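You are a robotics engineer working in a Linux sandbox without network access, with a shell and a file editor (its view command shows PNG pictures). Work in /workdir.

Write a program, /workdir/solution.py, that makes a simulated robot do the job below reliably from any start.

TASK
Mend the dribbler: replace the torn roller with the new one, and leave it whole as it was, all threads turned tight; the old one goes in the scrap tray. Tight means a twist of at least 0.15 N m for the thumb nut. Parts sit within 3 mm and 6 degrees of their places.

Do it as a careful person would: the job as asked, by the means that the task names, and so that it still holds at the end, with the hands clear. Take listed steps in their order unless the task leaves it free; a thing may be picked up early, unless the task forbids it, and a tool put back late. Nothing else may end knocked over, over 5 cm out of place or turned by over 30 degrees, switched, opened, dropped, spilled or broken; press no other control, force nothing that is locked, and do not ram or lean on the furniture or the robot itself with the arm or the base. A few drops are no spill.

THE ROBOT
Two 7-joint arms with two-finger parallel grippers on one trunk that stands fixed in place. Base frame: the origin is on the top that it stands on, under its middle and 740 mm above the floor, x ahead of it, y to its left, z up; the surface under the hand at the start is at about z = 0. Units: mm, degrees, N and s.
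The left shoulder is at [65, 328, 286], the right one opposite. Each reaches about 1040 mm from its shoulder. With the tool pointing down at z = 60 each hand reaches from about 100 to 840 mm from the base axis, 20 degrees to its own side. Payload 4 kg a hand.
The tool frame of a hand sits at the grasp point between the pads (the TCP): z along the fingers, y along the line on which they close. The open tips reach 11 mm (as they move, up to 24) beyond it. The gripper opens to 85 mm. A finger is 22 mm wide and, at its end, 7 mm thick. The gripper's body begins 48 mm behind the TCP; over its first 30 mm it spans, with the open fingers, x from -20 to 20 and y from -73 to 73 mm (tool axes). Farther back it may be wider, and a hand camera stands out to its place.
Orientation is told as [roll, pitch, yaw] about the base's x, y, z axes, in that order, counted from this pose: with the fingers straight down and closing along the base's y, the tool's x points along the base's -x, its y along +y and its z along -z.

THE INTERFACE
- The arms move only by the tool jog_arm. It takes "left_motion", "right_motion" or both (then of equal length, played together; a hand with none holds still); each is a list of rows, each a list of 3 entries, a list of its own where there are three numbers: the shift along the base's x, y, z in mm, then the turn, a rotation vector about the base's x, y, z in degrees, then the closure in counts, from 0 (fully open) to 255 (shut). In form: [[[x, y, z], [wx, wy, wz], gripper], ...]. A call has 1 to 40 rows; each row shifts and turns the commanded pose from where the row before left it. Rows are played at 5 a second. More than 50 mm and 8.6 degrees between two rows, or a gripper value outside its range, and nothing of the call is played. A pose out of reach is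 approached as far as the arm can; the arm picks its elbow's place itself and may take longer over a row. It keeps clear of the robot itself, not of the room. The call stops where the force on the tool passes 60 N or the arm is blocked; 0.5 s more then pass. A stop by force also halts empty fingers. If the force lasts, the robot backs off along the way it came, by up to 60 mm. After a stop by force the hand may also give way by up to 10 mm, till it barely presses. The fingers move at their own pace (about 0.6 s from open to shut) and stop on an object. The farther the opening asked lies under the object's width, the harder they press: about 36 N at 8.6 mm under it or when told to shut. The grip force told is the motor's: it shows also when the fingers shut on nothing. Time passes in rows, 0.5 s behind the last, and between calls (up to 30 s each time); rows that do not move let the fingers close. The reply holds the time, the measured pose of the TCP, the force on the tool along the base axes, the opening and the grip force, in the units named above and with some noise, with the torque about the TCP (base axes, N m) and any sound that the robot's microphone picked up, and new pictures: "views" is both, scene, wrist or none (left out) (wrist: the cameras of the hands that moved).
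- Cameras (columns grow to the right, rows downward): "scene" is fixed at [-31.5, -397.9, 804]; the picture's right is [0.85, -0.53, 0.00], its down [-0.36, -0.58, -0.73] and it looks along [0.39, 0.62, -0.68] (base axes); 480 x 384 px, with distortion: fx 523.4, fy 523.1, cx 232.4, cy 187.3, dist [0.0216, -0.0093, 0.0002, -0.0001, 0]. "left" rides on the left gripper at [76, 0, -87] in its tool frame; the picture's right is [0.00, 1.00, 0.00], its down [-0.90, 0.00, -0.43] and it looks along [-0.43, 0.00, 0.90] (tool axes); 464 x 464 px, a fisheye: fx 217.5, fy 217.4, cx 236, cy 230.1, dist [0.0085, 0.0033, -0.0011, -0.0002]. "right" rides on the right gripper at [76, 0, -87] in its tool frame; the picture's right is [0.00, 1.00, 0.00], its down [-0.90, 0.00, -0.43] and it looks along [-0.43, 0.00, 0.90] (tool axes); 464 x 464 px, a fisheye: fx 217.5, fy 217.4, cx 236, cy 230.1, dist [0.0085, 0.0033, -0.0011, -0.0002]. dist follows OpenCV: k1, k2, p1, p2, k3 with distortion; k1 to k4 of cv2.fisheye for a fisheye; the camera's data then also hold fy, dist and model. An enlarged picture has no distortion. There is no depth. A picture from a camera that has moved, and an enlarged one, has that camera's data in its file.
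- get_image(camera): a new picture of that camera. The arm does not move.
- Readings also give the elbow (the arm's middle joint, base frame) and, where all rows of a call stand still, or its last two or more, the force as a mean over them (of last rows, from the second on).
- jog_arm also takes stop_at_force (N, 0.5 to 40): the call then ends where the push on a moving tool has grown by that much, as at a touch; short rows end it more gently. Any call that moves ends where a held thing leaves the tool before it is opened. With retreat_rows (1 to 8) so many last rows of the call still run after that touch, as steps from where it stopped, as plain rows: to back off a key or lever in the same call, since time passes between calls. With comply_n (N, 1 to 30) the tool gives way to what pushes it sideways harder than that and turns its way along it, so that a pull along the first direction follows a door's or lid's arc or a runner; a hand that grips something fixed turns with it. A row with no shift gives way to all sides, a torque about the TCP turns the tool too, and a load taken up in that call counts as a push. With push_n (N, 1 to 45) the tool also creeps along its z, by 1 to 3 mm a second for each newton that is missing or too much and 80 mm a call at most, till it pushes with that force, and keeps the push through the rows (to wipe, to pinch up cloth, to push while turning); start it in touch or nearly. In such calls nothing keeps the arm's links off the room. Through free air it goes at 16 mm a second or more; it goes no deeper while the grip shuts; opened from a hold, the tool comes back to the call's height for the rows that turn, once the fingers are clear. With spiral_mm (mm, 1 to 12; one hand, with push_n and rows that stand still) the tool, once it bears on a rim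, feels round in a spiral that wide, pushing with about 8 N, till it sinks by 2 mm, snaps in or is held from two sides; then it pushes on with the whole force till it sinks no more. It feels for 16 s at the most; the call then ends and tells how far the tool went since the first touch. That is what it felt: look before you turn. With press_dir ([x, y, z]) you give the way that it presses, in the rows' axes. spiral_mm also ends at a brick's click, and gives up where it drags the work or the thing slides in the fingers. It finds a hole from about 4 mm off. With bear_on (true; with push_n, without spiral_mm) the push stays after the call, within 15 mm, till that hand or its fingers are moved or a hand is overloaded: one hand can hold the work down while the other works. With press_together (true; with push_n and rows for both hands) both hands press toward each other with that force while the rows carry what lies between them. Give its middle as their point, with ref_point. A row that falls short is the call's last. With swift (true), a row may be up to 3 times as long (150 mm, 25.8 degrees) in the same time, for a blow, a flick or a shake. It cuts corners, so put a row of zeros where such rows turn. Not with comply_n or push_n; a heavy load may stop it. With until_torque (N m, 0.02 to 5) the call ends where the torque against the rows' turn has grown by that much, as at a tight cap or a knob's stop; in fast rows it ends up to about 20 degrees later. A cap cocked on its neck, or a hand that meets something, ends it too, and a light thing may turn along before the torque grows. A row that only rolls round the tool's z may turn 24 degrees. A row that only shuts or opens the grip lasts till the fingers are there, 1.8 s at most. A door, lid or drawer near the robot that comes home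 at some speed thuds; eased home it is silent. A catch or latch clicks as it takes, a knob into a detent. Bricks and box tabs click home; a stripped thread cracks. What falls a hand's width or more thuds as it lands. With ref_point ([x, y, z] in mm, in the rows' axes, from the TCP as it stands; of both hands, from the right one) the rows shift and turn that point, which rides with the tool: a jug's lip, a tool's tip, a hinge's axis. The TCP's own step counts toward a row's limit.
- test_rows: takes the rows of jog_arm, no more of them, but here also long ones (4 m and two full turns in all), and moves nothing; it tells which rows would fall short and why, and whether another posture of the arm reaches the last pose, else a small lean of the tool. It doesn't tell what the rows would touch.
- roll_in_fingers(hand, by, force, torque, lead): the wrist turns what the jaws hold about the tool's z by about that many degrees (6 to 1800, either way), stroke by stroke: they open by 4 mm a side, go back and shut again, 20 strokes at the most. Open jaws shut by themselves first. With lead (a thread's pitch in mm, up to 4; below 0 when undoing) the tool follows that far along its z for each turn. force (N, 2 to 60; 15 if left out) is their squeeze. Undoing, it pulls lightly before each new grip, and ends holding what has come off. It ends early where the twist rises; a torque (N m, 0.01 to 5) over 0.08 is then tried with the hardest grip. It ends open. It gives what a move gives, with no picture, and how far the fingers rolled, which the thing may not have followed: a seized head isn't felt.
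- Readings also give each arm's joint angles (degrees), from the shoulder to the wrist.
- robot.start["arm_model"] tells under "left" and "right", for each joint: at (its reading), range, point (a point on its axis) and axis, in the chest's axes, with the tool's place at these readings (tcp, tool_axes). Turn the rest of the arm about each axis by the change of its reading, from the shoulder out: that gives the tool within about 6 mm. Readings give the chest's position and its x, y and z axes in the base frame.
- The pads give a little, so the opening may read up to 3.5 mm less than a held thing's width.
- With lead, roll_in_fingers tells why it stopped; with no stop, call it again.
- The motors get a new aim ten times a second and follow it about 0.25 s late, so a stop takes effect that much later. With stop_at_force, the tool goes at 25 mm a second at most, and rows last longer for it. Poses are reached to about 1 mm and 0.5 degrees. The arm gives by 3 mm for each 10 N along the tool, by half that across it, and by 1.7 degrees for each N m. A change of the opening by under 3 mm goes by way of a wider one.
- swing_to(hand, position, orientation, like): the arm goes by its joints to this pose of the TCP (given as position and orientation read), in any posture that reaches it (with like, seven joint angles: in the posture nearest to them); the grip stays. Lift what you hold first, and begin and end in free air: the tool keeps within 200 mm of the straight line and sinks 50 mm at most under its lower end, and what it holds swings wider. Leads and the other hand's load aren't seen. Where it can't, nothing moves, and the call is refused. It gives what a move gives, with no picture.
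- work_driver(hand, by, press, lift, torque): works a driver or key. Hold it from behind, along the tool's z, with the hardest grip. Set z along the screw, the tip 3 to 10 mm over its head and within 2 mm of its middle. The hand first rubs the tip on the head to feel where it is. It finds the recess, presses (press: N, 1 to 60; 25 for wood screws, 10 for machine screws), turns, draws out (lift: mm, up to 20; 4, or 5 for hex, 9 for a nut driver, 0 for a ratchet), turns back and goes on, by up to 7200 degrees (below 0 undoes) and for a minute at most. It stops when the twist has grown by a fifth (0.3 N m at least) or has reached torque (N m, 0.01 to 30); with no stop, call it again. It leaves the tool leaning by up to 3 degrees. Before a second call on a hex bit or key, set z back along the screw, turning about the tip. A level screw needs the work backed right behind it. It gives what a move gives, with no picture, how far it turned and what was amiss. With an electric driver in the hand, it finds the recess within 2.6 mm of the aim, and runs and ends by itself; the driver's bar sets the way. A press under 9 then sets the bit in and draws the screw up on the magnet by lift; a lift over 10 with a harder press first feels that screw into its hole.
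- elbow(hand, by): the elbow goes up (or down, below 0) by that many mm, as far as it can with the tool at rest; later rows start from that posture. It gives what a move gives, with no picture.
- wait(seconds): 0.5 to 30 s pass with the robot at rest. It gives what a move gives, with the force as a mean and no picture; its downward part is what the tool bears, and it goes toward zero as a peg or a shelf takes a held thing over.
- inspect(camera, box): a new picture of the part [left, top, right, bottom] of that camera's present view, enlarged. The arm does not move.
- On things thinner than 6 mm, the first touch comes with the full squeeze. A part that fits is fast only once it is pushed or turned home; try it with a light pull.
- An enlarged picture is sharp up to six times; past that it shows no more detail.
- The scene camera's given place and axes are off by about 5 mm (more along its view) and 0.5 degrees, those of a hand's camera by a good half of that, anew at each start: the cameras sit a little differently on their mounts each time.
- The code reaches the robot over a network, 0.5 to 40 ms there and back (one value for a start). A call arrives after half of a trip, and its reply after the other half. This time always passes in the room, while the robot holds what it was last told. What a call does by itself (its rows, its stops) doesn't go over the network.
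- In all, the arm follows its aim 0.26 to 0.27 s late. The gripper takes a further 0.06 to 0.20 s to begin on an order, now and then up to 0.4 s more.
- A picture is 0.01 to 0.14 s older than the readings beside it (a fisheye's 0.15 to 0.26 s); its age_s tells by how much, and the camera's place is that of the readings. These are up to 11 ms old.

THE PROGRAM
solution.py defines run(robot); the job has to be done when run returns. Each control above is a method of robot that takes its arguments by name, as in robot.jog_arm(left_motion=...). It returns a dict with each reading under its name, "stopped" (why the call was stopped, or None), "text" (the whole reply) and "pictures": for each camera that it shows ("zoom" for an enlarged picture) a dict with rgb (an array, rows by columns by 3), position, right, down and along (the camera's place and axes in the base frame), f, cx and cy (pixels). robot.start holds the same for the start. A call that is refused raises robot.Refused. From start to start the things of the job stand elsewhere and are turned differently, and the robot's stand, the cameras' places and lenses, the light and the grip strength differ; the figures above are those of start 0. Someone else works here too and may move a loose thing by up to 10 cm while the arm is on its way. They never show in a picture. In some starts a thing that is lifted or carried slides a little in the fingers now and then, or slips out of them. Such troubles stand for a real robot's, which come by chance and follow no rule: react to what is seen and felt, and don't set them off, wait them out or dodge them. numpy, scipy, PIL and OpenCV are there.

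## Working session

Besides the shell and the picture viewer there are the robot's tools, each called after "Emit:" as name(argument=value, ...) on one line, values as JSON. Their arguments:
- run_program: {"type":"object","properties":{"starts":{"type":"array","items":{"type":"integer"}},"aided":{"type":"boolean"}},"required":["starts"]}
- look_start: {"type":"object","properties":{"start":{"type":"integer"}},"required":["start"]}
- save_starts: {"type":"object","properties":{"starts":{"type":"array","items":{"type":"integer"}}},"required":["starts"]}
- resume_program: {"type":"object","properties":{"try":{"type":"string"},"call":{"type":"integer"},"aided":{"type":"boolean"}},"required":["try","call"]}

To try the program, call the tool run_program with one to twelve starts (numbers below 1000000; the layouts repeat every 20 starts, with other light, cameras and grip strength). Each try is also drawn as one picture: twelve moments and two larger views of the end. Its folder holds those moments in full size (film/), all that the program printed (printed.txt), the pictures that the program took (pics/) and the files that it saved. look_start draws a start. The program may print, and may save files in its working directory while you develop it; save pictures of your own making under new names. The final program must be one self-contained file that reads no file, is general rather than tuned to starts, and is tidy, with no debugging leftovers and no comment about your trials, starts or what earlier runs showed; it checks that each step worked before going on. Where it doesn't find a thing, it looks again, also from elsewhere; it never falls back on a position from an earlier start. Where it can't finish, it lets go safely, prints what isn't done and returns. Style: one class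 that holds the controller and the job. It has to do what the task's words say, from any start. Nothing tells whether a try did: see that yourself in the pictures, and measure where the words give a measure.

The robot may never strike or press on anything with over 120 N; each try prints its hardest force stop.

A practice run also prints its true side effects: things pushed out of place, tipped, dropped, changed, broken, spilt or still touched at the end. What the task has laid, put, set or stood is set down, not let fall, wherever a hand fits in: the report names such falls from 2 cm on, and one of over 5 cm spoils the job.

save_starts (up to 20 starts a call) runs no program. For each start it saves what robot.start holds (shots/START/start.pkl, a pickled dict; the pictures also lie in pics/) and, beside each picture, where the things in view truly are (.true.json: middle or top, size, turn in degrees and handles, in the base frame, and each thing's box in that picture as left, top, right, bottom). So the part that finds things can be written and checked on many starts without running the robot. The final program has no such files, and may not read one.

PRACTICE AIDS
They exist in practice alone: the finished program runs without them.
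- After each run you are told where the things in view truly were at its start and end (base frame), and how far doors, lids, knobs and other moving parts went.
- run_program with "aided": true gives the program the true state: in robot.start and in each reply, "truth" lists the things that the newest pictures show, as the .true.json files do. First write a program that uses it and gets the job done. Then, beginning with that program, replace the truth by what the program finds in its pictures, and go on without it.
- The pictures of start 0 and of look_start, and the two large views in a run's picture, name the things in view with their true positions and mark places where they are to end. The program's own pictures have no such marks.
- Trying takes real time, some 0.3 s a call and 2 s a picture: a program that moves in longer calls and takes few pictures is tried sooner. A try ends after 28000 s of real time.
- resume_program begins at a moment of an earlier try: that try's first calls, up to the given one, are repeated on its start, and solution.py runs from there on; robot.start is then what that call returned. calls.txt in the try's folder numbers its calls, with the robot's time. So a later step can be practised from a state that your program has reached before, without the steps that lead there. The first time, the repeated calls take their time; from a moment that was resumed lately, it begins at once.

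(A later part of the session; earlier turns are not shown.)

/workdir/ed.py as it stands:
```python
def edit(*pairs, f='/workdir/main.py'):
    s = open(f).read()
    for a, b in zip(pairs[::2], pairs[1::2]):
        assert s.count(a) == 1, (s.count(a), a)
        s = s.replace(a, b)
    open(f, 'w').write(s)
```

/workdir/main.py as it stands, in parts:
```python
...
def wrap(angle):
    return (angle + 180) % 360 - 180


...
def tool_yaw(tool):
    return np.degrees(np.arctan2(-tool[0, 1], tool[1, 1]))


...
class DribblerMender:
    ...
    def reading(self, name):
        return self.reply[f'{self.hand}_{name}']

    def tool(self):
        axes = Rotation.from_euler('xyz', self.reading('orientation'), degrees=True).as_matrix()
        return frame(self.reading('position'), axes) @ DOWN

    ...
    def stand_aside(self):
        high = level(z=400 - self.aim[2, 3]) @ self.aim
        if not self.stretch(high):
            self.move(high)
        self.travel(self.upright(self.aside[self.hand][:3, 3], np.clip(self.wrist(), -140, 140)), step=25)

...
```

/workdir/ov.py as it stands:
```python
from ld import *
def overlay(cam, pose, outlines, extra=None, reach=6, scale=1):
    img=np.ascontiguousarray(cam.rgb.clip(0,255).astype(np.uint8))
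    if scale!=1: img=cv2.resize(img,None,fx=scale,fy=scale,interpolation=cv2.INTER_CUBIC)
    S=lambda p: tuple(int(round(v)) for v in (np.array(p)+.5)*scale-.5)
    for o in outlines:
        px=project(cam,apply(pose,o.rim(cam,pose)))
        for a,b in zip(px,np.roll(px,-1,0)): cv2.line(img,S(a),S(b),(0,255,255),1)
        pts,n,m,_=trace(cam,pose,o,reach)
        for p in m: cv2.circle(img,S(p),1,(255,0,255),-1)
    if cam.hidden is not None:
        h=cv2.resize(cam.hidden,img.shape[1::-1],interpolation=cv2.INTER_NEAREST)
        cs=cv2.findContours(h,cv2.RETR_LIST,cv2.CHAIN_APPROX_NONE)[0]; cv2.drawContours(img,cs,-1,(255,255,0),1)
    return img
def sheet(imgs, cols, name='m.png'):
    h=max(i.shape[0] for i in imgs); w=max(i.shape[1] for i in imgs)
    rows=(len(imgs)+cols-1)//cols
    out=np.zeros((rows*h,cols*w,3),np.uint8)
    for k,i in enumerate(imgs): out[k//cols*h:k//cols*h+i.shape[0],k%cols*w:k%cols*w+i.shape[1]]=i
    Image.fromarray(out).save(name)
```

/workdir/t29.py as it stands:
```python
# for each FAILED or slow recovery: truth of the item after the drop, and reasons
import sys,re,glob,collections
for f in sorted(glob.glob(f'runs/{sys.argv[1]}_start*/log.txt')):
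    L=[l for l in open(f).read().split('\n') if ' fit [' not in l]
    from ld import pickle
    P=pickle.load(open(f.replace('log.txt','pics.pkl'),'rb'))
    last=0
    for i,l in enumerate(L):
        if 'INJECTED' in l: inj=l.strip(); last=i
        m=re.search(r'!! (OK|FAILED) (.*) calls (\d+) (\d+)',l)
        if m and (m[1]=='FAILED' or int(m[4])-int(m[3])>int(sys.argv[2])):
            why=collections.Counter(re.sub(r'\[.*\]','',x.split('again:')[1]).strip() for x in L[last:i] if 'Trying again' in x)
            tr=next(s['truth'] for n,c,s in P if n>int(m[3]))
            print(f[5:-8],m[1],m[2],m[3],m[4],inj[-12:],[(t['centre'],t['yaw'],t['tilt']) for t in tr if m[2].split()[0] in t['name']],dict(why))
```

```bash
cd /workdir && python3 t29.py 024 45 2>&1 | cut -c1-220 | head -120; cat t27.py; cat ld.py
```

```text
024_start0 FAILED bridge 289 480  row 8 of 12 [([270.0, 113.0, 13.0], -64.0, 180)] {'the fingers did not get the bridge.': 8, 'the bridge has moved.': 2}
024_start0 OK torn roller 492 566  row 4 of 19 [([329.0, 98.0, 33.0], -28.0, 147)] {'the torn roller is not where it was.': 1, 'the torn roller is not to be seen.': 1, 'the torn roller is not where it seemed to be.': 1}
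024_start0 OK new roller 684 735  row 3 of 13 [([295.0, 75.0, 16.0], -142.0, 14)] {}
024_start1 FAILED torn roller 335 527  row 8 of 19 [([422.0, 49.0, 9.0], -83.0, 0)] {'the torn roller is not where it was.': 2, 'the fingers did not get the torn roller.': 7, 'the torn roller is not where it seemed to be
024_start10 OK thumb nut 183 232  row 9 of 11 [([188.0, 123.0, 7.0], -43.0, 180), ([364.0, 137.0, 65.0], -112.0, 34)] {'the thumb nut is not where it was.': 1, 'the thumb nut slipped out of the fingers.': 1}
024_start10 FAILED bridge 309 498 row 10 of 13 [([257.0, 81.0, 13.0], -69.0, 180)] {'the fingers did not get the bridge.': 7, 'the bridge has moved.': 3}
024_start10 OK torn roller 510 631  row 5 of 19 [([324.0, 62.0, 18.0], -99.0, 54)] {'the fingers did not get the torn roller.': 3, 'the torn roller did not lie as it should in the fingers.': 1}
024_start10 FAILED torn roller 636 918  row 4 of 19 [([347.0, 78.0, 40.0], -81.0, 144)] {'the torn roller is not to be seen.': 6, 'the torn roller is not where it was.': 4}
024_start10 OK new roller 1009 1111  row 2 of 15 [([327.0, 105.0, 32.0], -119.0, 49)] {'the fingers did not get the new roller.': 4}
024_start11 OK thumb nut 162 380 t row 7 of 9 [([509.0, 248.0, 12.0], -117.0, 90), ([390.0, -30.0, 7.0], -84.0, 0)] {'the thumb nut has moved.': 3, 'the fingers did not get the thumb nut.': 1, 'the thumb nut slipped out 
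024_start11 OK thumb nut 384 507  row 7 of 13 [([272.0, 114.0, 7.0], 69.0, 180), ([390.0, -30.0, 7.0], -84.0, 0)] {'the thumb nut slipped out of the fingers.': 2}
024_start11 OK torn roller 631 682  row 5 of 18 [([313.0, 57.0, 18.0], -91.0, 9)] {'the torn roller did not lie as it should in the fingers.': 1}
024_start11 OK torn roller 713 776  row 5 of 18 [([311.0, 60.0, 18.0], -91.0, 0)] {'the torn roller did not lie as it should in the fingers.': 1, 'the torn roller is not where it was.': 1}
024_start12 OK thumb nut 167 240  row 2 of 11 [([227.0, -20.0, 7.0], -121.0, 180), ([460.0, -210.0, 7.0], -167.0, 0)] {}
024_start12 FAILED bridge 345 639 e row 6 of 9 [([282.0, -252.0, 16.0], -42.0, 130)] {'the hand did not get to .': 10}
024_start12 OK torn roller 651 703  row 8 of 19 [([485.0, -139.0, 9.0], -41.0, 17)] {'the torn roller did not lie as it should in the fingers.': 1}
024_start12 OK torn roller 739 799 row 10 of 19 [([485.0, -195.0, 9.0], -85.0, 137)] {'the torn roller did not lie as it should in the fingers.': 1, 'the torn roller is not where it seemed to be.': 1}
024_start13 FAILED torn roller 337 565  row 3 of 19 [([340.0, 94.0, 33.0], -70.0, 141)] {'the torn roller is not where it was.': 5, 'the hand did not get to .': 1, 'the torn roller is not where it seemed to be.': 2, 'the
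024_start13 OK new roller 589 635  row 8 of 15 [([267.0, 36.0, 9.0], -101.0, 38)] {}
024_start16 OK thumb nut 137 183  row 8 of 12 [([167.0, 102.0, 7.0], 34.0, 180), ([247.0, 115.0, 7.0], -32.0, 180)] {}
024_start16 OK thumb nut 189 268  row 7 of 12 [([167.0, 102.0, 7.0], 34.0, 180), ([268.0, 155.0, 7.0], -26.0, 180)] {}
024_start16 OK thumb nut 272 319 row 12 of 15 [([264.0, 181.0, 12.0], -57.0, 90), ([140.0, 162.0, 7.0], -115.0, 0)] {}
024_start16 FAILED bridge 399 579  row 3 of 15 [([280.0, 77.0, 18.0], -91.0, 120)] {'the hand did not get to .': 6, 'the fingers did not get the bridge.': 2, 'the bridge has moved.': 2}
024_start16 OK torn roller 591 662  row 1 of 19 [([349.0, 100.0, 40.0], -90.0, 16)] {'the torn roller is not where it was.': 3}
024_start16 OK torn roller 692 741  row 2 of 18 [([295.0, 81.0, 14.0], -106.0, 9)] {'the torn roller did not lie as it should in the fingers.': 1}
024_start17 FAILED torn roller 325 561  row 0 of 19 [([299.0, 50.0, 40.0], -90.0, 34)] {'the torn roller is not to be seen.': 1, 'the torn roller is not where it was.': 5, 'the torn roller is not where it seemed to be.':
024_start17 OK new roller 610 656  row 2 of 11 [([219.0, 50.0, 9.0], -110.0, 171)] {}
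024_start2 OK thumb nut 117 206 t row 3 of 5 [([301.0, -58.0, 67.0], -176.0, 0), ([410.0, -60.0, 7.0], 154.0, 0)] {'the fingers did not get the thumb nut.': 3, 'the thumb nut is not where it was.': 1}
024_start2 FAILED thumb nut 210 432  row 7 of 10 [([301.0, -58.0, 67.0], -176.0, 0), ([373.0, -11.0, 7.0], 102.0, 180)] {'the fingers did not get the thumb nut.': 10}
024_start2 FAILED bridge 507 696 e row 5 of 9 [([292.0, -183.0, 13.0], -63.0, 180)] {'the bridge has moved.': 6, 'the fingers did not get the bridge.': 4}
024_start4 OK torn roller 331 385  row 6 of 19 [([283.0, -30.0, 9.0], 4.0, 95)] {'the torn roller did not lie as it should in the fingers.': 1}
024_start4 OK torn roller 417 503  row 2 of 18 [([350.0, 99.0, 45.0], -88.0, 79)] {'the torn roller is not to be seen.': 1, 'the torn roller did not lie as it should in the fingers.': 1}
024_start6 OK thumb nut 112 166  row 5 of 12 [([307.0, 150.0, 16.0], -93.0, 180), ([460.0, 100.0, 7.0], -84.0, 0)] {}
024_start6 FAILED torn roller 370 666  row 1 of 19 [([349.0, 100.0, 40.0], -90.0, 56)] {'the torn roller is not where it seemed to be.': 8, 'the torn roller is not to be seen.': 2}
from ov import *
import sys
ims=[]
for a in sys.argv[1:]:
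    if '_' in a: D=load(a); continue
    n=int(a)
    k=min(D,key=lambda k:abs(k-n)); im=np.ascontiguousarray(D[k][0].rgb.astype(np.uint8)); cv2.putText(im,str(k),(5,20),0,.7,(255,255,255),2); ims.append(cv2.resize(im,(380,380),interpolation=cv2.INTER_AREA))
sheet(ims,4)
from main import *
import pickle,glob
from PIL import Image
np.set_printoptions(precision=2,suppress=True,linewidth=190)
def load(run):
    p=pickle.load(open(f'runs/{run}/pics.pkl','rb'))
    fs=sorted(f for f in glob.glob(f'runs/{run}/pics/*.png') if '/000_' not in f)
    fs.sort(key=lambda f:int(f.split('/')[-1].split('_')[0]))
    out={}
    for (n,c,s),f in zip(p,fs[-len(p):] if len(fs)>len(p) else fs):
        cam=SimpleNamespace(**c); cam.rgb=np.array(Image.open(f).convert('RGB'),np.float32); cam.file=f
        if cam.hidden is not None: cam.hidden=np.unpackbits(cam.hidden)[:cam.rgb.shape[0]*cam.rgb.shape[1]].reshape(cam.rgb.shape[:2])
        out[n]=(cam,SimpleNamespace(**s))
    return out
```

```bash
cd /workdir && cat > e15.py <<'EOF'
from ed import edit
edit('''        if self.reading('joint angles')[5] * self.robot.start[f'{self.hand}_joint angles'][5] < 0:
            self.stand_aside()
            *arm, twist, bend, roll = self.reading('joint angles')
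            self.reply = self.robot.swing_to(
                hand=self.hand, position=self.reading('position'), orientation=self.reading('orientation'),
                like=[*arm, wrap(twist + 180), -bend, wrap(roll + 180)])
            self.aim = self.tool()
''','''        usual = self.robot.start[f'{self.hand}_joint angles']
        for spin in (0, 90, -90, 180):
            if self.reading('joint angles')[5] * usual[5] > 0:
                return
            self.stand_aside()
            *arm, twist, bend, roll = self.reading('joint angles')
            like = usual if spin else [*arm, wrap(twist + 180), -bend, wrap(roll + 180)]
            with suppress(self.robot.Refused):
                self.reply = self.robot.swing_to(hand=self.hand, position=self.reading('position'), like=like,
                                                 orientation=[0, 0, float(wrap(tool_yaw(self.aim) + spin))])
            self.aim = self.tool()
''','''from types import SimpleNamespace
''','''from contextlib import suppress
from types import SimpleNamespace
''')
EOF
python3 e15.py && cp main.py solution.py && python3 -c "import solution"
```

```text
(no output)
```

Emit:
run_program(starts=[20,21,22,23,24,25,26,27,28,29,30,31])

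```text
start 20: the program ran to its end; ended at 710 s after 386 calls; force stops 0; side effects: none; picture: runs/025_start20/film.png
truly, at the start (base frame, mm): new roller middle [471.0, 82.0, 9.0], turned 40.0 degrees; bearing bridge middle [360.0, 100.0, 58.0], turned -90.0 degrees; thumb nut middle [372.0, 146.0, 62.0], turned -90.0 degrees; thumb nut middle [372.0, 54.0, 62.0], turned -90.0 degrees; torn roller middle [349.0, 100.0, 40.0], turned -90.0 degrees; scrap top [445.0, -135.0, 4.0], turned -90.0 degrees; leaflet middle [612.0, 300.0, 133.0], turned -91.0 degrees; roller rest middle [300.0, -90.0, 6.0], turned -90.0 degrees; scrap tray middle [445.0, -135.0, 15.0], turned -90.0 degrees
truly, at the end (base frame, mm): new roller middle [349.0, 101.0, 40.0], turned -90.0 degrees; bearing bridge middle [360.0, 100.0, 58.0], turned -90.0 degrees; thumb nut middle [372.0, 146.0, 62.0], turned -127.0 degrees; thumb nut middle [372.0, 54.0, 62.0], turned -107.0 degrees; torn roller middle [448.0, -136.0, 13.0], turned -90.0 degrees; scrap top [445.0, -135.0, 4.0], turned -90.0 degrees; leaflet middle [612.0, 300.0, 133.0], turned -91.0 degrees; roller rest middle [300.0, -90.0, 6.0], turned -90.0 degrees; scrap tray middle [445.0, -135.0, 15.0], turned -90.0 degrees
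Trying again: the bridge slipped out of the fingers.
The dribbler is mended.

start 21: the program ran to its end; ended at 707 s after 374 calls; force stops 0; side effects: none; picture: runs/025_start21/film.png
truly, at the start (base frame, mm): new roller middle [228.0, 89.0, 9.0], turned 142.0 degrees; bearing bridge middle [360.0, 100.0, 58.0], turned -90.0 degrees; thumb nut middle [372.0, 146.0, 62.0], turned -90.0 degrees; thumb nut middle [372.0, 54.0, 62.0], turned -90.0 degrees; torn roller middle [349.0, 100.0, 40.0], turned -90.0 degrees; scrap top [445.0, -135.0, 4.0], turned -90.0 degrees; scrap tray middle [445.0, -135.0, 15.0], turned -90.0 degrees; leaflet middle [560.0, 250.0, 133.0], turned -98.0 degrees; roller rest middle [183.0, -25.0, 6.0], turned -99.0 degrees
truly, at the end (base frame, mm): new roller middle [349.0, 100.0, 40.0], turned -90.0 degrees; bearing bridge middle [360.0, 100.0, 58.0], turned -90.0 degrees; thumb nut middle [372.0, 146.0, 62.0], turned -130.0 degrees; thumb nut middle [372.0, 54.0, 62.0], turned -118.0 degrees; torn roller middle [445.0, -134.0, 13.0], turned -90.0 degrees; scrap top [445.0, -135.0, 4.0], turned -90.0 degrees; leaflet middle [560.0, 250.0, 133.0], turned -98.0 degrees; roller rest middle [183.0, -25.0, 6.0], turned -99.0 degrees; scrap tray middle [445.0, -135.0, 15.0], turned -90.0 degrees
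The dribbler is mended.

start 22: the program ran to its end; ended at 765 s after 396 calls; force stops 0; side effects: none; picture: runs/025_start22/film.png
truly, at the start (base frame, mm): new roller middle [382.0, 10.0, 9.0], turned 153.0 degrees; bearing bridge middle [325.0, -99.0, 58.0], turned -45.0 degrees; thumb nut middle [301.0, -58.0, 62.0], turned -45.0 degrees; thumb nut middle [366.0, -123.0, 62.0], turned -45.0 degrees; torn roller middle [318.0, -107.0, 40.0], turned -45.0 degrees; scrap top [552.0, -205.0, 4.0], turned -45.0 degrees; leaflet middle [424.0, 151.0, 133.0], turned -51.0 degrees; roller rest middle [417.0, -276.0, 6.0], turned -45.0 degrees; scrap tray middle [552.0, -205.0, 15.0], turned -45.0 degrees
truly, at the end (base frame, mm): new roller middle [317.0, -106.0, 40.0], turned -45.0 degrees; bearing bridge middle [324.0, -99.0, 58.0], turned -45.0 degrees; thumb nut middle [301.0, -58.0, 62.0], turned 139.0 degrees; thumb nut middle [366.0, -123.0, 62.0], turned 133.0 degrees; torn roller middle [552.0, -204.0, 13.0], turned -45.0 degrees; scrap top [552.0, -205.0, 4.0], turned -45.0 degrees; leaflet middle [424.0, 151.0, 133.0], turned -51.0 degrees; roller rest middle [417.0, -276.0, 6.0], turned -45.0 degrees; scrap tray middle [552.0, -205.0, 15.0], turned -45.0 degrees
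The dribbler is mended.

start 23: the program ran to its end; ended at 758 s after 407 calls; force stops 0; side effects: none; picture: runs/025_start23/film.png
truly, at the start (base frame, mm): new roller middle [425.0, 90.0, 9.0], turned -101.0 degrees; bearing bridge middle [360.0, 100.0, 58.0], turned -90.0 degrees; thumb nut middle [372.0, 146.0, 62.0], turned -90.0 degrees; thumb nut middle [372.0, 54.0, 62.0], turned -90.0 degrees; torn roller middle [349.0, 100.0, 40.0], turned -90.0 degrees; scrap top [445.0, -135.0, 4.0], turned -90.0 degrees; leaflet middle [586.0, 189.0, 133.0], turned -83.0 degrees; scrap tray middle [445.0, -135.0, 15.0], turned -90.0 degrees; roller rest middle [300.0, -90.0, 6.0], turned -90.0 degrees
truly, at the end (base frame, mm): new roller middle [349.0, 100.0, 40.0], turned -90.0 degrees; bearing bridge middle [360.0, 99.0, 58.0], turned -90.0 degrees; thumb nut middle [372.0, 146.0, 62.0], turned -124.0 degrees; thumb nut middle [372.0, 54.0, 62.0], turned -140.0 degrees; torn roller middle [448.0, -135.0, 13.0], turned -90.0 degrees; scrap top [445.0, -135.0, 4.0], turned -90.0 degrees; leaflet middle [586.0, 189.0, 133.0], turned -83.0 degrees; roller rest middle [300.0, -90.0, 6.0], turned -90.0 degrees; scrap tray middle [445.0, -135.0, 15.0], turned -90.0 degrees
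Trying again: the fingers did not get the new roller.
Trying again: the fingers did not get the new roller.
The dribbler is mended.

start 24: the program ran to its end; ended at 720 s after 387 calls; force stops 0; side effects: none; picture: runs/025_start24/film.png
truly, at the start (base frame, mm): new roller middle [244.0, 30.0, 9.0], turned -95.0 degrees; bearing bridge middle [360.0, 100.0, 58.0], turned -90.0 degrees; thumb nut middle [372.0, 146.0, 62.0], turned -90.0 degrees; thumb nut middle [372.0, 54.0, 62.0], turned -90.0 degrees; torn roller middle [349.0, 100.0, 40.0], turned -90.0 degrees; scrap top [445.0, -135.0, 4.0], turned -90.0 degrees; scrap tray middle [445.0, -135.0, 15.0], turned -90.0 degrees; leaflet middle [552.0, 204.0, 133.0], turned -98.0 degrees; roller rest middle [300.0, -90.0, 6.0], turned -90.0 degrees
truly, at the end (base frame, mm): new roller middle [349.0, 101.0, 40.0], turned -90.0 degrees; bearing bridge middle [359.0, 101.0, 58.0], turned -90.0 degrees; thumb nut middle [372.0, 146.0, 62.0], turned -141.0 degrees; thumb nut middle [372.0, 54.0, 62.0], turned -141.0 degrees; torn roller middle [442.0, -135.0, 13.0], turned -90.0 degrees; scrap top [445.0, -135.0, 4.0], turned -90.0 degrees; leaflet middle [552.0, 204.0, 133.0], turned -98.0 degrees; roller rest middle [300.0, -90.0, 6.0], turned -90.0 degrees; scrap tray middle [445.0, -135.0, 15.0], turned -90.0 degrees
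Trying again: the bridge slipped out of the fingers.
The dribbler is mended.

start 25: the program ran to its end; ended at 730 s after 386 calls; force stops 0; side effects: none; picture: runs/025_start25/film.png
truly, at the start (base frame, mm): new roller middle [380.0, -40.0, 9.0], turned -10.0 degrees; bearing bridge middle [360.0, 100.0, 58.0], turned -90.0 degrees; thumb nut middle [372.0, 146.0, 62.0], turned -90.0 degrees; thumb nut middle [372.0, 54.0, 62.0], turned -90.0 degrees; torn roller middle [349.0, 100.0, 40.0], turned -90.0 degrees; scrap top [445.0, -135.0, 4.0], turned -90.0 degrees; scrap tray middle [445.0, -135.0, 15.0], turned -90.0 degrees; leaflet middle [522.0, 306.0, 133.0], turned -95.0 degrees; roller rest middle [300.0, -90.0, 6.0], turned -90.0 degrees
truly, at the end (base frame, mm): new roller middle [349.0, 100.0, 40.0], turned -90.0 degrees; bearing bridge middle [360.0, 99.0, 58.0], turned -90.0 degrees; thumb nut middle [372.0, 146.0, 62.0], turned 107.0 degrees; thumb nut middle [372.0, 54.0, 62.0], turned -150.0 degrees; torn roller middle [442.0, -137.0, 13.0], turned -89.0 degrees; scrap top [445.0, -137.0, 4.0], turned -89.0 degrees; leaflet middle [522.0, 306.0, 133.0], turned -95.0 degrees; roller rest middle [300.0, -90.0, 6.0], turned -90.0 degrees; scrap tray middle [445.0, -137.0, 15.0], turned -89.0 degrees
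The dribbler is mended.

start 26: the program ran to its end; ended at 708 s after 373 calls; force stops 0; side effects: none; picture: runs/025_start26/film.png
truly, at the start (base frame, mm): new roller middle [426.0, 25.0, 15.0], turned 8.0 degrees; bearing bridge middle [360.0, 100.0, 58.0], turned -90.0 degrees; thumb nut middle [372.0, 146.0, 62.0], turned -90.0 degrees; thumb nut middle [372.0, 54.0, 62.0], turned -90.0 degrees; torn roller middle [349.0, 100.0, 40.0], turned -90.0 degrees; scrap top [445.0, -135.0, 4.0], turned -90.0 degrees; leaflet middle [608.0, 244.0, 133.0], turned -84.0 degrees; scrap tray middle [445.0, -135.0, 15.0], turned -90.0 degrees; roller rest middle [300.0, -90.0, 6.0], turned -90.0 degrees
truly, at the end (base frame, mm): new roller middle [349.0, 100.0, 40.0], turned -90.0 degrees; bearing bridge middle [359.0, 100.0, 58.0], turned -90.0 degrees; thumb nut middle [372.0, 146.0, 62.0], turned -136.0 degrees; thumb nut middle [372.0, 54.0, 62.0], turned -119.0 degrees; torn roller middle [446.0, -136.0, 13.0], turned -90.0 degrees; scrap top [445.0, -135.0, 4.0], turned -90.0 degrees; leaflet middle [608.0, 244.0, 133.0], turned -84.0 degrees; roller rest middle [300.0, -90.0, 6.0], turned -90.0 degrees; scrap tray middle [445.0, -135.0, 15.0], turned -90.0 degrees
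The dribbler is mended.

start 27: the program ran to its end; ended at 747 s after 399 calls; force stops 0; side effects: none; picture: runs/025_start27/film.png
truly, at the start (base frame, mm): new roller middle [204.0, -78.0, 9.0], turned 53.0 degrees; bearing bridge middle [360.0, 100.0, 58.0], turned -90.0 degrees; thumb nut middle [372.0, 146.0, 62.0], turned -90.0 degrees; thumb nut middle [372.0, 54.0, 62.0], turned -90.0 degrees; torn roller middle [349.0, 100.0, 40.0], turned -90.0 degrees; scrap top [445.0, -135.0, 4.0], turned -90.0 degrees; scrap tray middle [445.0, -135.0, 15.0], turned -90.0 degrees; roller rest middle [300.0, -90.0, 6.0], turned -90.0 degrees; leaflet middle [580.0, 276.0, 133.0], turned -80.0 degrees
truly, at the end (base frame, mm): new roller middle [349.0, 101.0, 40.0], turned -90.0 degrees; bearing bridge middle [360.0, 100.0, 58.0], turned -90.0 degrees; thumb nut middle [372.0, 146.0, 62.0], turned -123.0 degrees; thumb nut middle [372.0, 54.0, 62.0], turned -105.0 degrees; torn roller middle [446.0, -134.0, 13.0], turned -90.0 degrees; scrap top [445.0, -135.0, 4.0], turned -90.0 degrees; leaflet middle [580.0, 276.0, 133.0], turned -80.0 degrees; roller rest middle [300.0, -90.0, 6.0], turned -90.0 degrees; scrap tray middle [445.0, -135.0, 15.0], turned -90.0 degrees
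The dribbler is mended.

start 28: the program ran to its end; ended at 718 s after 383 calls; force stops 0; side effects: none; picture: runs/025_start28/film.png
truly, at the start (base frame, mm): new roller middle [428.0, 157.0, 9.0], turned -68.0 degrees; bearing bridge middle [360.0, 100.0, 58.0], turned -90.0 degrees; thumb nut middle [372.0, 146.0, 62.0], turned -90.0 degrees; thumb nut middle [372.0, 54.0, 62.0], turned -90.0 degrees; torn roller middle [349.0, 100.0, 40.0], turned -90.0 degrees; scrap top [445.0, -135.0, 4.0], turned -90.0 degrees; roller rest middle [300.0, -90.0, 6.0], turned -90.0 degrees; scrap tray middle [445.0, -135.0, 15.0], turned -90.0 degrees; leaflet middle [625.0, 126.0, 133.0], turned -89.0 degrees
truly, at the end (base frame, mm): new roller middle [349.0, 101.0, 40.0], turned -90.0 degrees; bearing bridge middle [359.0, 101.0, 58.0], turned -90.0 degrees; thumb nut middle [372.0, 146.0, 62.0], turned -127.0 degrees; thumb nut middle [372.0, 54.0, 62.0], turned -120.0 degrees; torn roller middle [446.0, -135.0, 13.0], turned -90.0 degrees; scrap top [445.0, -135.0, 4.0], turned -90.0 degrees; leaflet middle [625.0, 126.0, 133.0], turned -89.0 degrees; roller rest middle [300.0, -90.0, 6.0], turned -90.0 degrees; scrap tray middle [445.0, -135.0, 15.0], turned -90.0 degrees
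The dribbler is mended.

start 29: the program ran to its end; ended at 724 s after 372 calls; force stops 0; side effects: none; picture: runs/025_start29/film.png
truly, at the start (base frame, mm): new roller middle [207.0, 133.0, 9.0], turned 114.0 degrees; bearing bridge middle [360.0, 100.0, 58.0], turned -90.0 degrees; thumb nut middle [372.0, 146.0, 62.0], turned -90.0 degrees; thumb nut middle [372.0, 54.0, 62.0], turned -90.0 degrees; torn roller middle [349.0, 100.0, 40.0], turned -90.0 degrees; scrap top [445.0, -135.0, 4.0], turned -90.0 degrees; leaflet middle [535.0, 278.0, 133.0], turned -91.0 degrees; roller rest middle [300.0, -90.0, 6.0], turned -90.0 degrees; scrap tray middle [445.0, -135.0, 15.0], turned -90.0 degrees
truly, at the end (base frame, mm): new roller middle [349.0, 101.0, 40.0], turned -90.0 degrees; bearing bridge middle [359.0, 101.0, 58.0], turned -90.0 degrees; thumb nut middle [372.0, 146.0, 62.0], turned 105.0 degrees; thumb nut middle [372.0, 54.0, 62.0], turned -138.0 degrees; torn roller middle [442.0, -135.0, 13.0], turned -90.0 degrees; scrap top [445.0, -135.0, 4.0], turned -90.0 degrees; leaflet middle [535.0, 278.0, 133.0], turned -91.0 degrees; roller rest middle [300.0, -90.0, 6.0], turned -90.0 degrees; scrap tray middle [445.0, -135.0, 15.0], turned -90.0 degrees
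The dribbler is mended.

start 30: the program ran to its end; ended at 763 s after 390 calls; force stops 0; side effects: none; picture: runs/025_start30/film.png
truly, at the start (base frame, mm): new roller middle [320.0, 86.0, 18.0], turned 84.0 degrees; bearing bridge middle [360.0, 100.0, 58.0], turned -90.0 degrees; thumb nut middle [372.0, 146.0, 62.0], turned -90.0 degrees; thumb nut middle [372.0, 54.0, 62.0], turned -90.0 degrees; torn roller middle [349.0, 100.0, 40.0], turned -90.0 degrees; scrap top [445.0, -135.0, 4.0], turned -90.0 degrees; leaflet middle [534.0, 278.0, 133.0], turned -87.0 degrees; scrap tray middle [445.0, -135.0, 15.0], turned -90.0 degrees; roller rest middle [300.0, -90.0, 6.0], turned -90.0 degrees
truly, at the end (base frame, mm): new roller middle [349.0, 100.0, 40.0], turned -90.0 degrees; bearing bridge middle [360.0, 99.0, 58.0], turned -91.0 degrees; thumb nut middle [372.0, 146.0, 62.0], turned -123.0 degrees; thumb nut middle [372.0, 54.0, 62.0], turned -134.0 degrees; torn roller middle [448.0, -136.0, 13.0], turned -90.0 degrees; scrap top [445.0, -135.0, 4.0], turned -90.0 degrees; leaflet middle [534.0, 278.0, 133.0], turned -87.0 degrees; roller rest middle [300.0, -90.0, 6.0], turned -90.0 degrees; scrap tray middle [445.0, -135.0, 15.0], turned -90.0 degrees
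Trying again: the thumb nut has moved.
The dribbler is mended.

start 31: the program ran to its end; ended at 737 s after 383 calls; force stops 0; side effects: none; picture: runs/025_start31/film.png
truly, at the start (base frame, mm): new roller middle [461.0, -8.0, 9.0], turned -95.0 degrees; bearing bridge middle [360.0, 100.0, 58.0], turned -90.0 degrees; thumb nut middle [372.0, 146.0, 62.0], turned -90.0 degrees; thumb nut middle [372.0, 54.0, 62.0], turned -90.0 degrees; torn roller middle [349.0, 100.0, 40.0], turned -90.0 degrees; scrap top [173.0, -97.0, 4.0], turned 91.0 degrees; leaflet middle [615.0, 177.0, 133.0], turned -88.0 degrees; roller rest middle [300.0, -90.0, 6.0], turned -90.0 degrees; scrap tray middle [173.0, -97.0, 15.0], turned 91.0 degrees
truly, at the end (base frame, mm): new roller middle [349.0, 100.0, 40.0], turned -90.0 degrees; bearing bridge middle [360.0, 101.0, 58.0], turned -91.0 degrees; thumb nut middle [372.0, 146.0, 62.0], turned -131.0 degrees; thumb nut middle [372.0, 54.0, 62.0], turned -123.0 degrees; torn roller middle [173.0, -97.0, 13.0], turned -89.0 degrees; scrap top [173.0, -97.0, 4.0], turned 91.0 degrees; leaflet middle [615.0, 177.0, 133.0], turned -88.0 degrees; roller rest middle [300.0, -90.0, 6.0], turned -90.0 degrees; scrap tray middle [173.0, -97.0, 15.0], turned 91.0 degrees
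The dribbler is mended.
```

View /workdir/runs/025_start23/film.png

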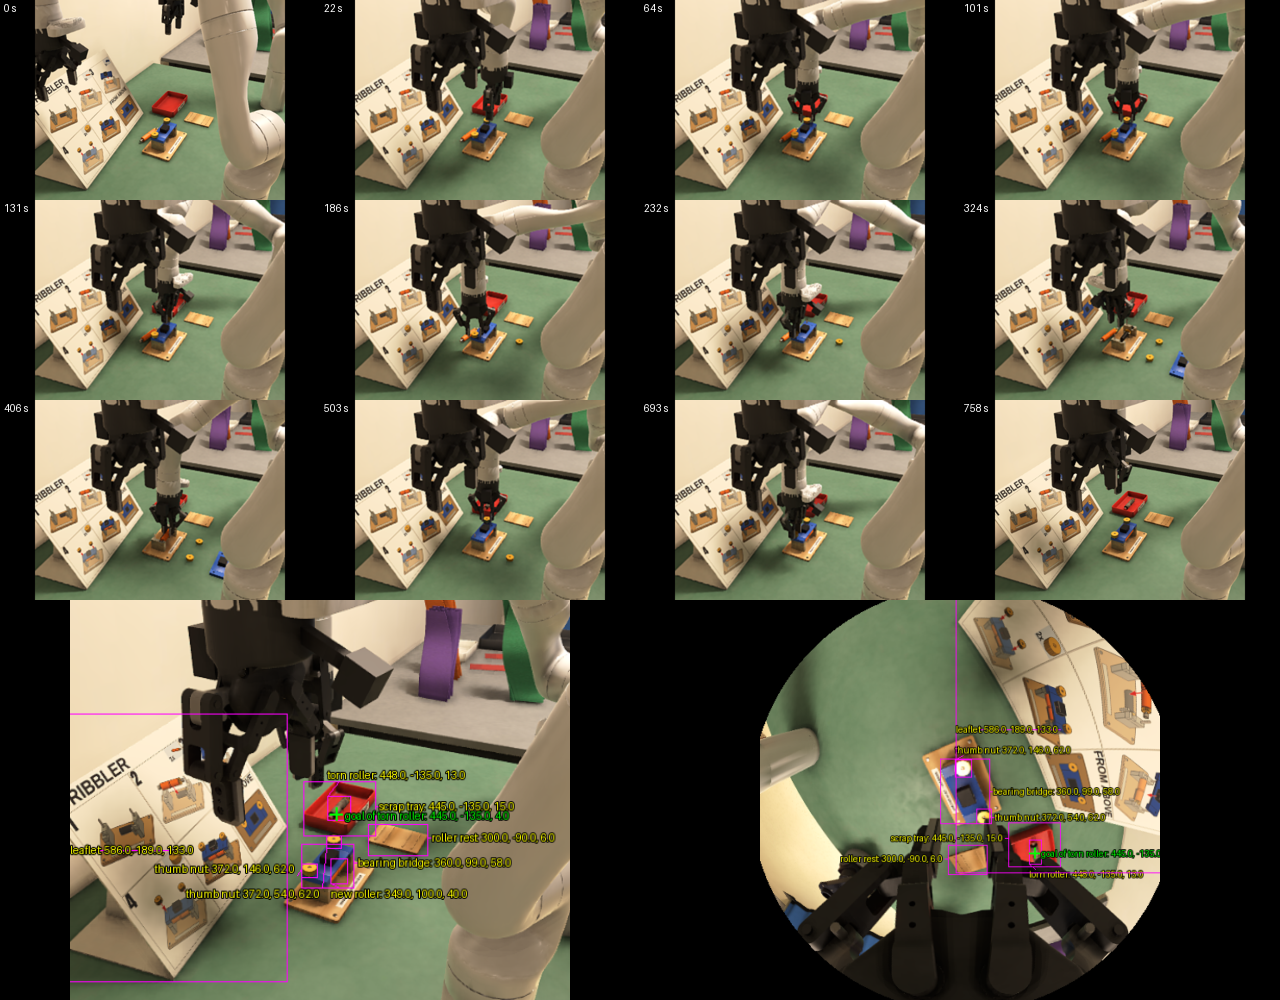

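```bash
cd /workdir; sed -n 150,215p runs/025_start23/calls.txt | cut -c1-230; ls runs/025_start23 runs/025_start23/pics | head -80
```

```text
150 307.0 s jog_arm
151 309.5 s jog_arm
152 310.4 s jog_arm
153 311.8 s jog_arm
154 312.7 s jog_arm
155 312.7 s inspect
156 313.9 s jog_arm
157 317.1 s jog_arm
158 317.1 s get_image
159 318.7 s test_rows
160 320.0 s test_rows
161 323.6 s jog_arm
162 324.6 s jog_arm
163 324.6 s inspect
164 325.8 s jog_arm
165 326.8 s jog_arm
166 326.8 s inspect
167 328.4 s test_rows
168 329.4 s jog_arm
169 330.5 s jog_arm
170 331.5 s jog_arm
171 331.5 s inspect
172 334.1 s jog_arm
173 334.8 s jog_arm
174 335.7 s jog_arm
175 337.1 s jog_arm
176 340.5 s jog_arm
177 340.5 s get_image
178 342.2 s test_rows
179 343.5 s test_rows
180 351.8 s jog_arm
181 352.7 s jog_arm
182 352.7 s inspect
183 354.0 s jog_arm
184 354.9 s jog_arm
185 354.9 s inspect
186 356.5 s test_rows
187 357.5 s jog_arm
188 358.6 s jog_arm
189 359.6 s jog_arm
190 359.6 s inspect
191 362.2 s jog_arm
192 362.9 s jog_arm
193 363.8 s jog_arm
194 365.2 s jog_arm
195 373.2 s jog_arm
196 373.2 s get_image
197 374.7 s test_rows
198 376.2 s test_rows
199 384.3 s jog_arm
200 385.3 s jog_arm
201 385.3 s inspect
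202 386.5 s jog_arm
203 387.4 s jog_arm
204 387.4 s inspect
205 389.6 s test_rows
206 390.6 s jog_arm
207 391.7 s jog_arm
208 392.6 s jog_arm
209 392.6 s inspect
210 395.1 s jog_arm
211 396.2 s jog_arm
212 397.8 s jog_arm
213 400.3 s jog_arm
214 401.3 s jog_arm
215 401.3 s inspect
runs/025_start23:
calls.txt
film
film.png
pics
printed.txt
solution.py

runs/025_start23/pics:
000_left.json
000_left.png
000_right.json
000_right.png
000_scene.json
000_scene.png
001_left.json
001_left.png
002_right.json
002_right.png
007_right.json
007_right.png
010_zoom.json
010_zoom.png
014_zoom.json
014_zoom.png
018_zoom.json
018_zoom.png
021_zoom.json
021_zoom.png
025_zoom.json
025_zoom.png
029_zoom.json
029_zoom.png
032_right.json
032_right.png
081_zoom.json
081_zoom.png
091_right.json
091_right.png
137_zoom.json
137_zoom.png
146_right.json
146_right.png
150_zoom.json
150_zoom.png
153_zoom.json
153_zoom.png
158_zoom.json
158_zoom.png
166_zoom.json
166_zoom.png
174_right.json
174_right.png
181_zoom.json
181_zoom.png
188_zoom.json
188_zoom.png
191_right.json
191_right.png
197_zoom.json
197_zoom.png
200_zoom.json
200_zoom.png
205_zoom.json
205_zoom.png
211_right.json
211_right.png
217_zoom.json
217_zoom.png
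220_zoom.json
220_zoom.png
225_zoom.json
225_zoom.png
232_right.json
232_right.png
238_zoom.json
238_zoom.png
241_zoom.json
241_zoom.png
246_zoom.json
```

```bash
cd /workdir && grep -v ' fit \[' runs/024_start2/log.txt | awk '/#210 /,/#300 /' | grep -v 'test_rows\|out of reach\|by.: 300' | cut -c1-200 | head -130
```

```text
  #210 443 1r  [302.9, -58.9, 130.3] [0.0, 0.1, 109.3] F [-0.02, -0.18, -0.01] M [0.02, -0.01, -0.02] w 0.0 j7 -113.4 ez 675 
 > change_to right
 > fetch thumb nut [301.2  -57.88  55.  ] [ 0.    0.   45.04] None
  > find thumb nut [301.2  -57.88  55.  ] [ 0.    0.   45.04]
   > survey 40 -50 0
    #211 445 8r  [388.8, -106.6, 330.1] [-0.1, -0.4, 55.2] F [0.8, -0.7, 0.2] M [-0.03, 0.01, -0.02] w 85.2 j7 -153.3 ez 701 
    #212 get_image {'camera': 'right'}
   > spot_part . thumb nut [301.2  -57.88  55.  ] [ 0.    0.   45.04]
    = [374.06 -13.69   0.  ] [  0.     0.   101.31]
   > change_to right
   = [374.06 -13.69   0.  ] [  0.     0.   101.31]
  > plan_grasp thumb nut [374.06 -13.69   0.  ] [  0.     0.   101.31] None
   = [371.06 -18.89  27.5 ] [   0.    0. -120.] 36
  > pick_up thumb nut [374.06 -13.69   0.  ] [  0.     0.   101.31] None
   > plan_grasp thumb nut [374.06 -13.69   0.  ] [  0.     0.   101.31] None
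    = [371.06 -18.89  27.5 ] [   0.    0. -120.] 36
   > locate thumb nut . [371.06 -18.89 107.5 ] [   0.    0. -120.]
    #215 454 25r  [417.4, -45.8, 118.4] [0.0, -0.3, -119.9] F [0.3, 0.1, 0.1] M [0.01, 0.01, -0.01] w 36.7 j7 11.2 ez 637 
    #216 454 2r  [417.4, -45.7, 118.8] [0.0, -0.3, -120.0] F [0.15, 0.15, -0.23] M [-0.04, -0.01, 0.0] w 36.7 j7 11.1 ez 637 
    #217 inspect {'camera': 'right', 'box': [117, 172, 238, 293]}
    #218 456 3r  [369.9, -18.1, 117.3] [0.0, -0.3, -120.0] F [-0.5, -0.2, 0.1] M [0.0, 0.01, 0.03] w 36.7 j7 4.2 ez 643 
    #219 457 2r  [370.2, -18.3, 117.3] [0.0, -0.3, -120.0] F [0.16, -0.06, 0.23] M [0.05, 0.0, -0.01] w 36.7 j7 4.3 ez 642 
    #220 inspect {'camera': 'right', 'box': [184, 172, 308, 296]}
    = [373.05 -10.84  14.48] [  0.    -0.11 154.5 ]
       TRUTH thumb nut [301.0, -58.0, 67.0] -176.0 0
       TRUTH thumb nut [373.0, -11.0, 7.0] 102.0 180
   > plan_grasp thumb nut [373.05 -10.84  14.48] [  0.    -0.11 154.5 ] None
    = [367.04 -21.23  26.98] [   0.    0. -120.] 36
   #222 460 2r  [366.9, -20.3, 117.4] [0.0, -0.3, -120.0] F [-0.2, 0.0, -0.8] M [0.01, -0.04, 0.01] w 36.7 j7 4.1 ez 643 
   #223 461 3r  [366.3, -20.9, 68.4] [0.0, 0.1, -120.0] F [1.1, 0.7, -0.2] M [0.03, 0.03, -0.01] w 36.7 j7 2.4 ez 626 
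   #224 462 2r  [366.3, -20.9, 68.6] [0.0, 0.1, -120.1] F [0.02, 0.14, -0.28] M [0.04, 0.03, 0.01] w 36.7 j7 2.4 ez 626 
   #225 inspect {'camera': 'right', 'box': [193, 175, 283, 265]}
   > take thumb nut [373.05 -10.84  14.48] [  0.    -0.11 154.5 ] [367.04 -21.23  26.98] [   0.    0. -120.]
    #226 464 9r {'stop_at_force': 4} [366.2, -21.1, 26.6] [-0.1, 0.1, -120.0] F [1.1, -0.2, -0.5] M [0.03, 0.0, 0.01] w 36.5 j7 1.0 ez 603 
    #227 465 1r  [366.1, -21.4, 26.2] [-0.1, 0.1, -120.0] F [-0.2, -0.06, -0.19] M [-0.05, -0.01, 0.0] w 23.3 j7 1.0 ez 603 
    #228 467 5r {'stop_at_force': 15} [366.0, -21.9, 51.9] [-0.1, 0.1, -120.0] F [0.4, -0.8, -0.5] M [-0.04, 0.03, 0.0] w 23.3 j7 2.0 ez 614 
 > park
  > free_place
   = [ 514.26 -335.9    21.18] [ -0.01  60.   -75.  ]
  > carry [ 514.26 -335.9    21.18] [ -0.01  60.   -75.  ]
   #230 476 32r  [514.7, -336.3, 58.9] [0.3, 59.9, -74.9] F [0.4, -0.3, -0.6] M [-0.05, 0.01, 0.01] w 23.3 j7 119.1 ez 368 
  #231 477 2r  [514.6, -336.1, 58.9] [0.3, 59.9, -75.0] F [-0.27, -0.09, -0.46] M [-0.03, 0.03, 0.01] w 23.3 j7 119.1 ez 373 
  #232 inspect {'camera': 'right', 'box': [187, 263, 286, 362]}
  > lay [ 514.26 -335.9    21.18] [ -0.01  60.   -75.  ]
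   #233 478 2r  [514.7, -335.9, 39.3] [0.3, 59.9, -75.0] F [0.3, -0.2, -0.3] M [0.0, 0.0, 0.01] w 23.3 j7 120.1 ez 358 
   #234 481 12r {'stop_at_force': 3.0} [514.0, -335.7, 21.7] [0.2, 59.9, -75.0] F [0.1, -0.7, -0.4] M [0.02, 0.0, 0.02] w 23.3 j7 121.0 ez 347 stopped in row 10 (right hand): the force on the tool cha
   #235 482 1r  [513.9, -335.7, 21.6] [0.2, 59.9, -75.0] F [0.2, 0.25, 0.16] M [0.0, -0.03, 0.01] w 36.3 j7 121.0 ez 347 
   #236 484 5r  [523.5, -373.4, 43.5] [0.2, 59.9, -75.0] F [1.1, -0.5, -0.5] M [-0.02, -0.01, 0.01] w 36.3 j7 121.4 ez 351 
 > fetch thumb nut [301.2  -57.88  55.  ] [ 0.    0.   45.04] None
  > find thumb nut [301.2  -57.88  55.  ] [ 0.    0.   45.04]
   > survey 40 -50 0
    #237 486 9r  [524.1, -372.5, 119.8] [-0.3, 0.2, -75.1] F [-0.2, -0.2, -0.1] M [0.01, 0.03, -0.01] w 36.3 j7 86.9 ez 616 
    #238 493 30r  [387.9, -105.5, 330.7] [-0.4, 0.0, 55.3] F [-0.5, 0.1, -0.3] M [0.02, -0.04, -0.02] w 85.4 j7 -159.0 ez 695 
    #239 get_image {'camera': 'right'}
   > spot_part . thumb nut [301.2  -57.88  55.  ] [ 0.    0.   45.04]
    = [293.66 -37.35   0.  ] [ 0.  0. 45.]
   > change_to right
   = [293.66 -37.35   0.  ] [ 0.  0. 45.]
  > plan_grasp thumb nut [293.66 -37.35   0.  ] [ 0.  0. 45.] None
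   = [293.66 -31.35  27.5 ] [ 0.  0. 90.] 36
  > pick_up thumb nut [293.66 -37.35   0.  ] [ 0.  0. 45.] None
   > plan_grasp thumb nut [293.66 -37.35   0.  ] [ 0.  0. 45.] None
    = [293.66 -31.35  27.5 ] [ 0.  0. 90.] 36
   > locate thumb nut . [293.66 -31.35 107.5 ] [ 0.  0. 90.]
    #242 497 7r  [347.2, -31.1, 119.0] [-0.1, 0.4, 90.2] F [-1.1, -0.3, 0.5] M [-0.02, -0.01, 0.01] w 36.3 j7 -141.7 ez 654 
    #243 498 2r  [347.4, -31.2, 119.4] [-0.1, 0.3, 90.1] F [-0.11, 0.01, 0.21] M [0.02, -0.01, 0.0] w 36.3 j7 -141.8 ez 653 
    #244 inspect {'camera': 'right', 'box': [256, 164, 346, 254]}
    #245 499 3r  [292.6, -32.2, 119.1] [-0.2, 0.3, 90.1] F [-0.4, -0.8, 0.1] M [-0.01, -0.01, -0.03] w 36.3 j7 -147.6 ez 668 
    #246 500 2r  [292.8, -32.2, 118.8] [-0.1, 0.3, 90.1] F [-0.16, 0.19, -0.11] M [-0.02, 0.02, -0.04] w 36.3 j7 -147.5 ez 668 
    #247 inspect {'camera': 'right', 'box': [182, 164, 272, 254]}
    = [301.5  -57.92  60.28] [-0.31 -0.06 12.65]
       TRUTH thumb nut [301.0, -58.0, 67.0] -176.0 0
       TRUTH thumb nut [494.0, -303.0, 7.0] 140.0 180
   > plan_grasp thumb nut [301.5  -57.92  60.28] [-0.31 -0.06 12.65] None
    = [301.48 -57.88  87.78] [ 0.  0. 90.] 36
   #249 512 3r  [301.1, -58.6, 158.0] [-0.1, -0.2, 90.2] F [0.1, 0.6, 0.6] M [0.0, 0.03, 0.05] w 36.3 j7 -141.9 ez 686 
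   #250 512 2r  [301.1, -58.4, 129.7] [-0.1, -0.2, 90.2] F [0.5, -0.4, 0.0] M [-0.02, -0.02, 0.0] w 36.3 j7 -142.6 ez 675 
   #251 514 2r  [301.0, -58.4, 130.0] [-0.1, -0.2, 90.2] F [-0.07, -0.16, -0.14] M [-0.02, -0.02, 0.0] w 36.3 j7 -142.6 ez 675 
   #252 inspect {'camera': 'right', 'box': [191, 188, 281, 278]}
   > take thumb nut [301.5  -57.92  60.28] [-0.31 -0.06 12.65] [301.48 -57.88  87.78] [ 0.  0. 90.]
    #253 516 9r {'stop_at_force': 4} [301.0, -58.0, 87.6] [0.0, -0.1, 90.2] F [0.1, 0.2, 0.5] M [0.01, -0.07, -0.02] w 36.3 j7 -144.7 ez 660 
    #254 517 1r  [301.4, -57.8, 87.9] [-0.1, -0.1, 90.1] F [0.44, 0.26, 0.3] M [0.0, 0.02, -0.02] w 24.2 j7 -144.7 ez 660 
    #255 518 5r {'stop_at_force': 15} [302.5, -55.5, 92.9] [-0.3, -0.5, 90.2] F [0.5, 1.8, 8.4] M [0.01, 0.01, -0.01] w 24.2 j7 -144.4 ez 662 stopped in row 3 (right hand): the force on the tool chang
    #256 520 1r  [302.6, -55.5, 93.1] [-0.3, -0.5, 90.2] F [0.1, -0.27, 0.15] M [0.0, -0.03, 0.0] w 35.5 j7 -144.3 ez 659 
    #257 520 2r  [300.6, -57.8, 118.0] [0.1, 0.0, 90.2] F [0.5, 0.3, -0.8] M [0.02, 0.01, -0.01] w 35.5 j7 -143.4 ez 672 
    #258 522 2r  [302.7, -56.6, 122.4] [-0.3, -0.5, 90.2] F [-0.7, 0.0, -0.4] M [0.04, 0.01, 0.0] w 35.5 j7 -143.1 ez 672 
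 !! Trying again: the fingers did not get the thumb nut.
 > change_to right
 > fetch thumb nut [301.2  -57.88  55.  ] [ 0.    0.   45.04] None
  > find thumb nut [301.2  -57.88  55.  ] [ 0.    0.   45.04]
   > survey 40 -50 0
    #259 524 7r  [389.4, -105.2, 330.3] [-0.2, -0.3, 54.8] F [-0.4, -0.8, 0.3] M [-0.02, -0.01, -0.01] w 85.3 j7 -159.0 ez 698 
    #260 get_image {'camera': 'right'}
   > spot_part . thumb nut [301.2  -57.88  55.  ] [ 0.    0.   45.04]
    = [350.92  10.1    0.  ] [ 0.  0. 90.]
   > change_to right
   = [350.92  10.1    0.  ] [ 0.  0. 90.]
  > plan_grasp thumb nut [350.92  10.1    0.  ] [ 0.  0. 90.] None
   = [346.68   5.86  27.5 ] [   0.    0. -135.] 36
  > pick_up thumb nut [350.92  10.1    0.  ] [ 0.  0. 90.] None
   > plan_grasp thumb nut [350.92  10.1    0.  ] [ 0.  0. 90.] None
    = [346.68   5.86  27.5 ] [   0.    0. -135.] 36
   > locate thumb nut . [346.68   5.86 107.5 ] [   0.    0. -135.]
    #263 531 23r  [384.8, -33.1, 119.7] [0.1, 0.0, -135.0] F [0.0, 0.1, 0.3] M [0.02, 0.01, -0.02] w 36.4 j7 -18.5 ez 635 
    #264 532 2r  [384.8, -33.1, 119.9] [0.1, 0.1, -135.1] F [0.18, 0.16, -0.23] M [0.0, 0.01, -0.03] w 36.4 j7 -18.5 ez 636 
    #265 inspect {'camera': 'right', 'box': [128, 172, 246, 290]}
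    #266 534 3r  [345.5, 5.5, 116.4] [0.1, 0.1, -135.0] F [-0.1, -0.2, 0.4] M [0.01, 0.0, -0.01] w 36.4 j7 -26.8 ez 633 
    #267 535 2r  [345.7, 5.4, 116.8] [0.1, 0.1, -135.0] F [0.11, -0.1, 0.25] M [0.0, 0.0, -0.03] w 36.4 j7 -26.7 ez 632 
    #268 inspect {'camera': 'right', 'box': [192, 172, 312, 292]}
    = [351.01  -1.41  10.77] [  1.23  88.77 -91.61]
       TRUTH thumb nut [352.0, 6.0, 12.0] 175.0 90
       TRUTH thumb nut [494.0, -303.0, 7.0] 140.0 180
   > plan_grasp thumb nut [351.01  -1.41  10.77] [  1.23  88.77 -91.61] None
    = [351.58   9.96  29.88] [  0.   -25.   -92.83] 30
   #270 544 8r  [352.3, 39.9, 116.6] [-0.1, -25.2, -93.0] F [0.1, -0.5, 0.0] M [0.02, -0.01, 0.01] w 30.3 j7 6.7 ez 534 
   #271 545 3r  [351.6, 26.8, 67.6] [-0.1, -24.9, -93.0] F [-0.2, -0.1, 0.7] M [0.0, 0.0, -0.01] w 30.3 j7 4.7 ez 522 
   #272 546 2r  [351.5, 27.0, 67.9] [-0.1, -24.9, -93.0] F [0.13, 0.01, 0.32] M [0.01, 0.02, -0.01] w 30.3 j7 4.7 ez 522 
   #273 inspect {'camera': 'right', 'box': [194, 184, 284, 274]}
   > take thumb nut [351.01  -1.41  10.77] [  1.23  88.77 -91.61] [351.58   9.96  29.88] [  0.   -25.   -92.83]
    #274 549 9r {'stop_at_force': 4} [351.2, 13.3, 40.9] [-0.1, -24.9, -93.0] F [0.1, 1.2, 0.6] M [-0.01, 0.03, -0.01] w 30.3 j7 3.5 ez 516 stopped in row 8 (right hand): the force on the tool changed
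    #275 549 1r  [351.0, 13.5, 40.9] [-0.1, -24.9, -93.0] F [0.24, -0.47, 0.36] M [-0.05, -0.02, -0.02] w 30.3 j7 3.5 ez 516 
    #276 550 2r  [350.8, 27.3, 68.4] [-0.1, -24.8, -93.0] F [0.5, 0.2, -0.4] M [0.0, 0.04, -0.01] w 30.3 j7 4.9 ez 522 
 !! Trying again: the fingers did not get the thumb nut.
 > change_to right
 > fetch thumb nut [301.2  -57.88  55.  ] [ 0.    0.   45.04] None
  > find thumb nut [301.2  -57.88  55.  ] [ 0.    0.   45.04]
   > survey 40 -50 0
    #277 552 4r  [351.9, 26.5, 118.9] [-0.2, -24.8, -93.0] F [0.3, 0.1, 0.7] M [0.0, 0.0, 0.02] w 30.3 j7 7.2 ez 547 
    #278 558 28r  [390.1, -104.8, 329.0] [0.1, -0.3, 55.0] F [0.2, 0.6, 0.2] M [0.02, 0.01, -0.01] w 85.0 j7 -158.5 ez 696 
    #279 get_image {'camera': 'right'}
```

```bash
cd /workdir && python3 t27.py 024_start2 214 222 226 232 245 250 256 275 && echo ok
```

```text
ok
```

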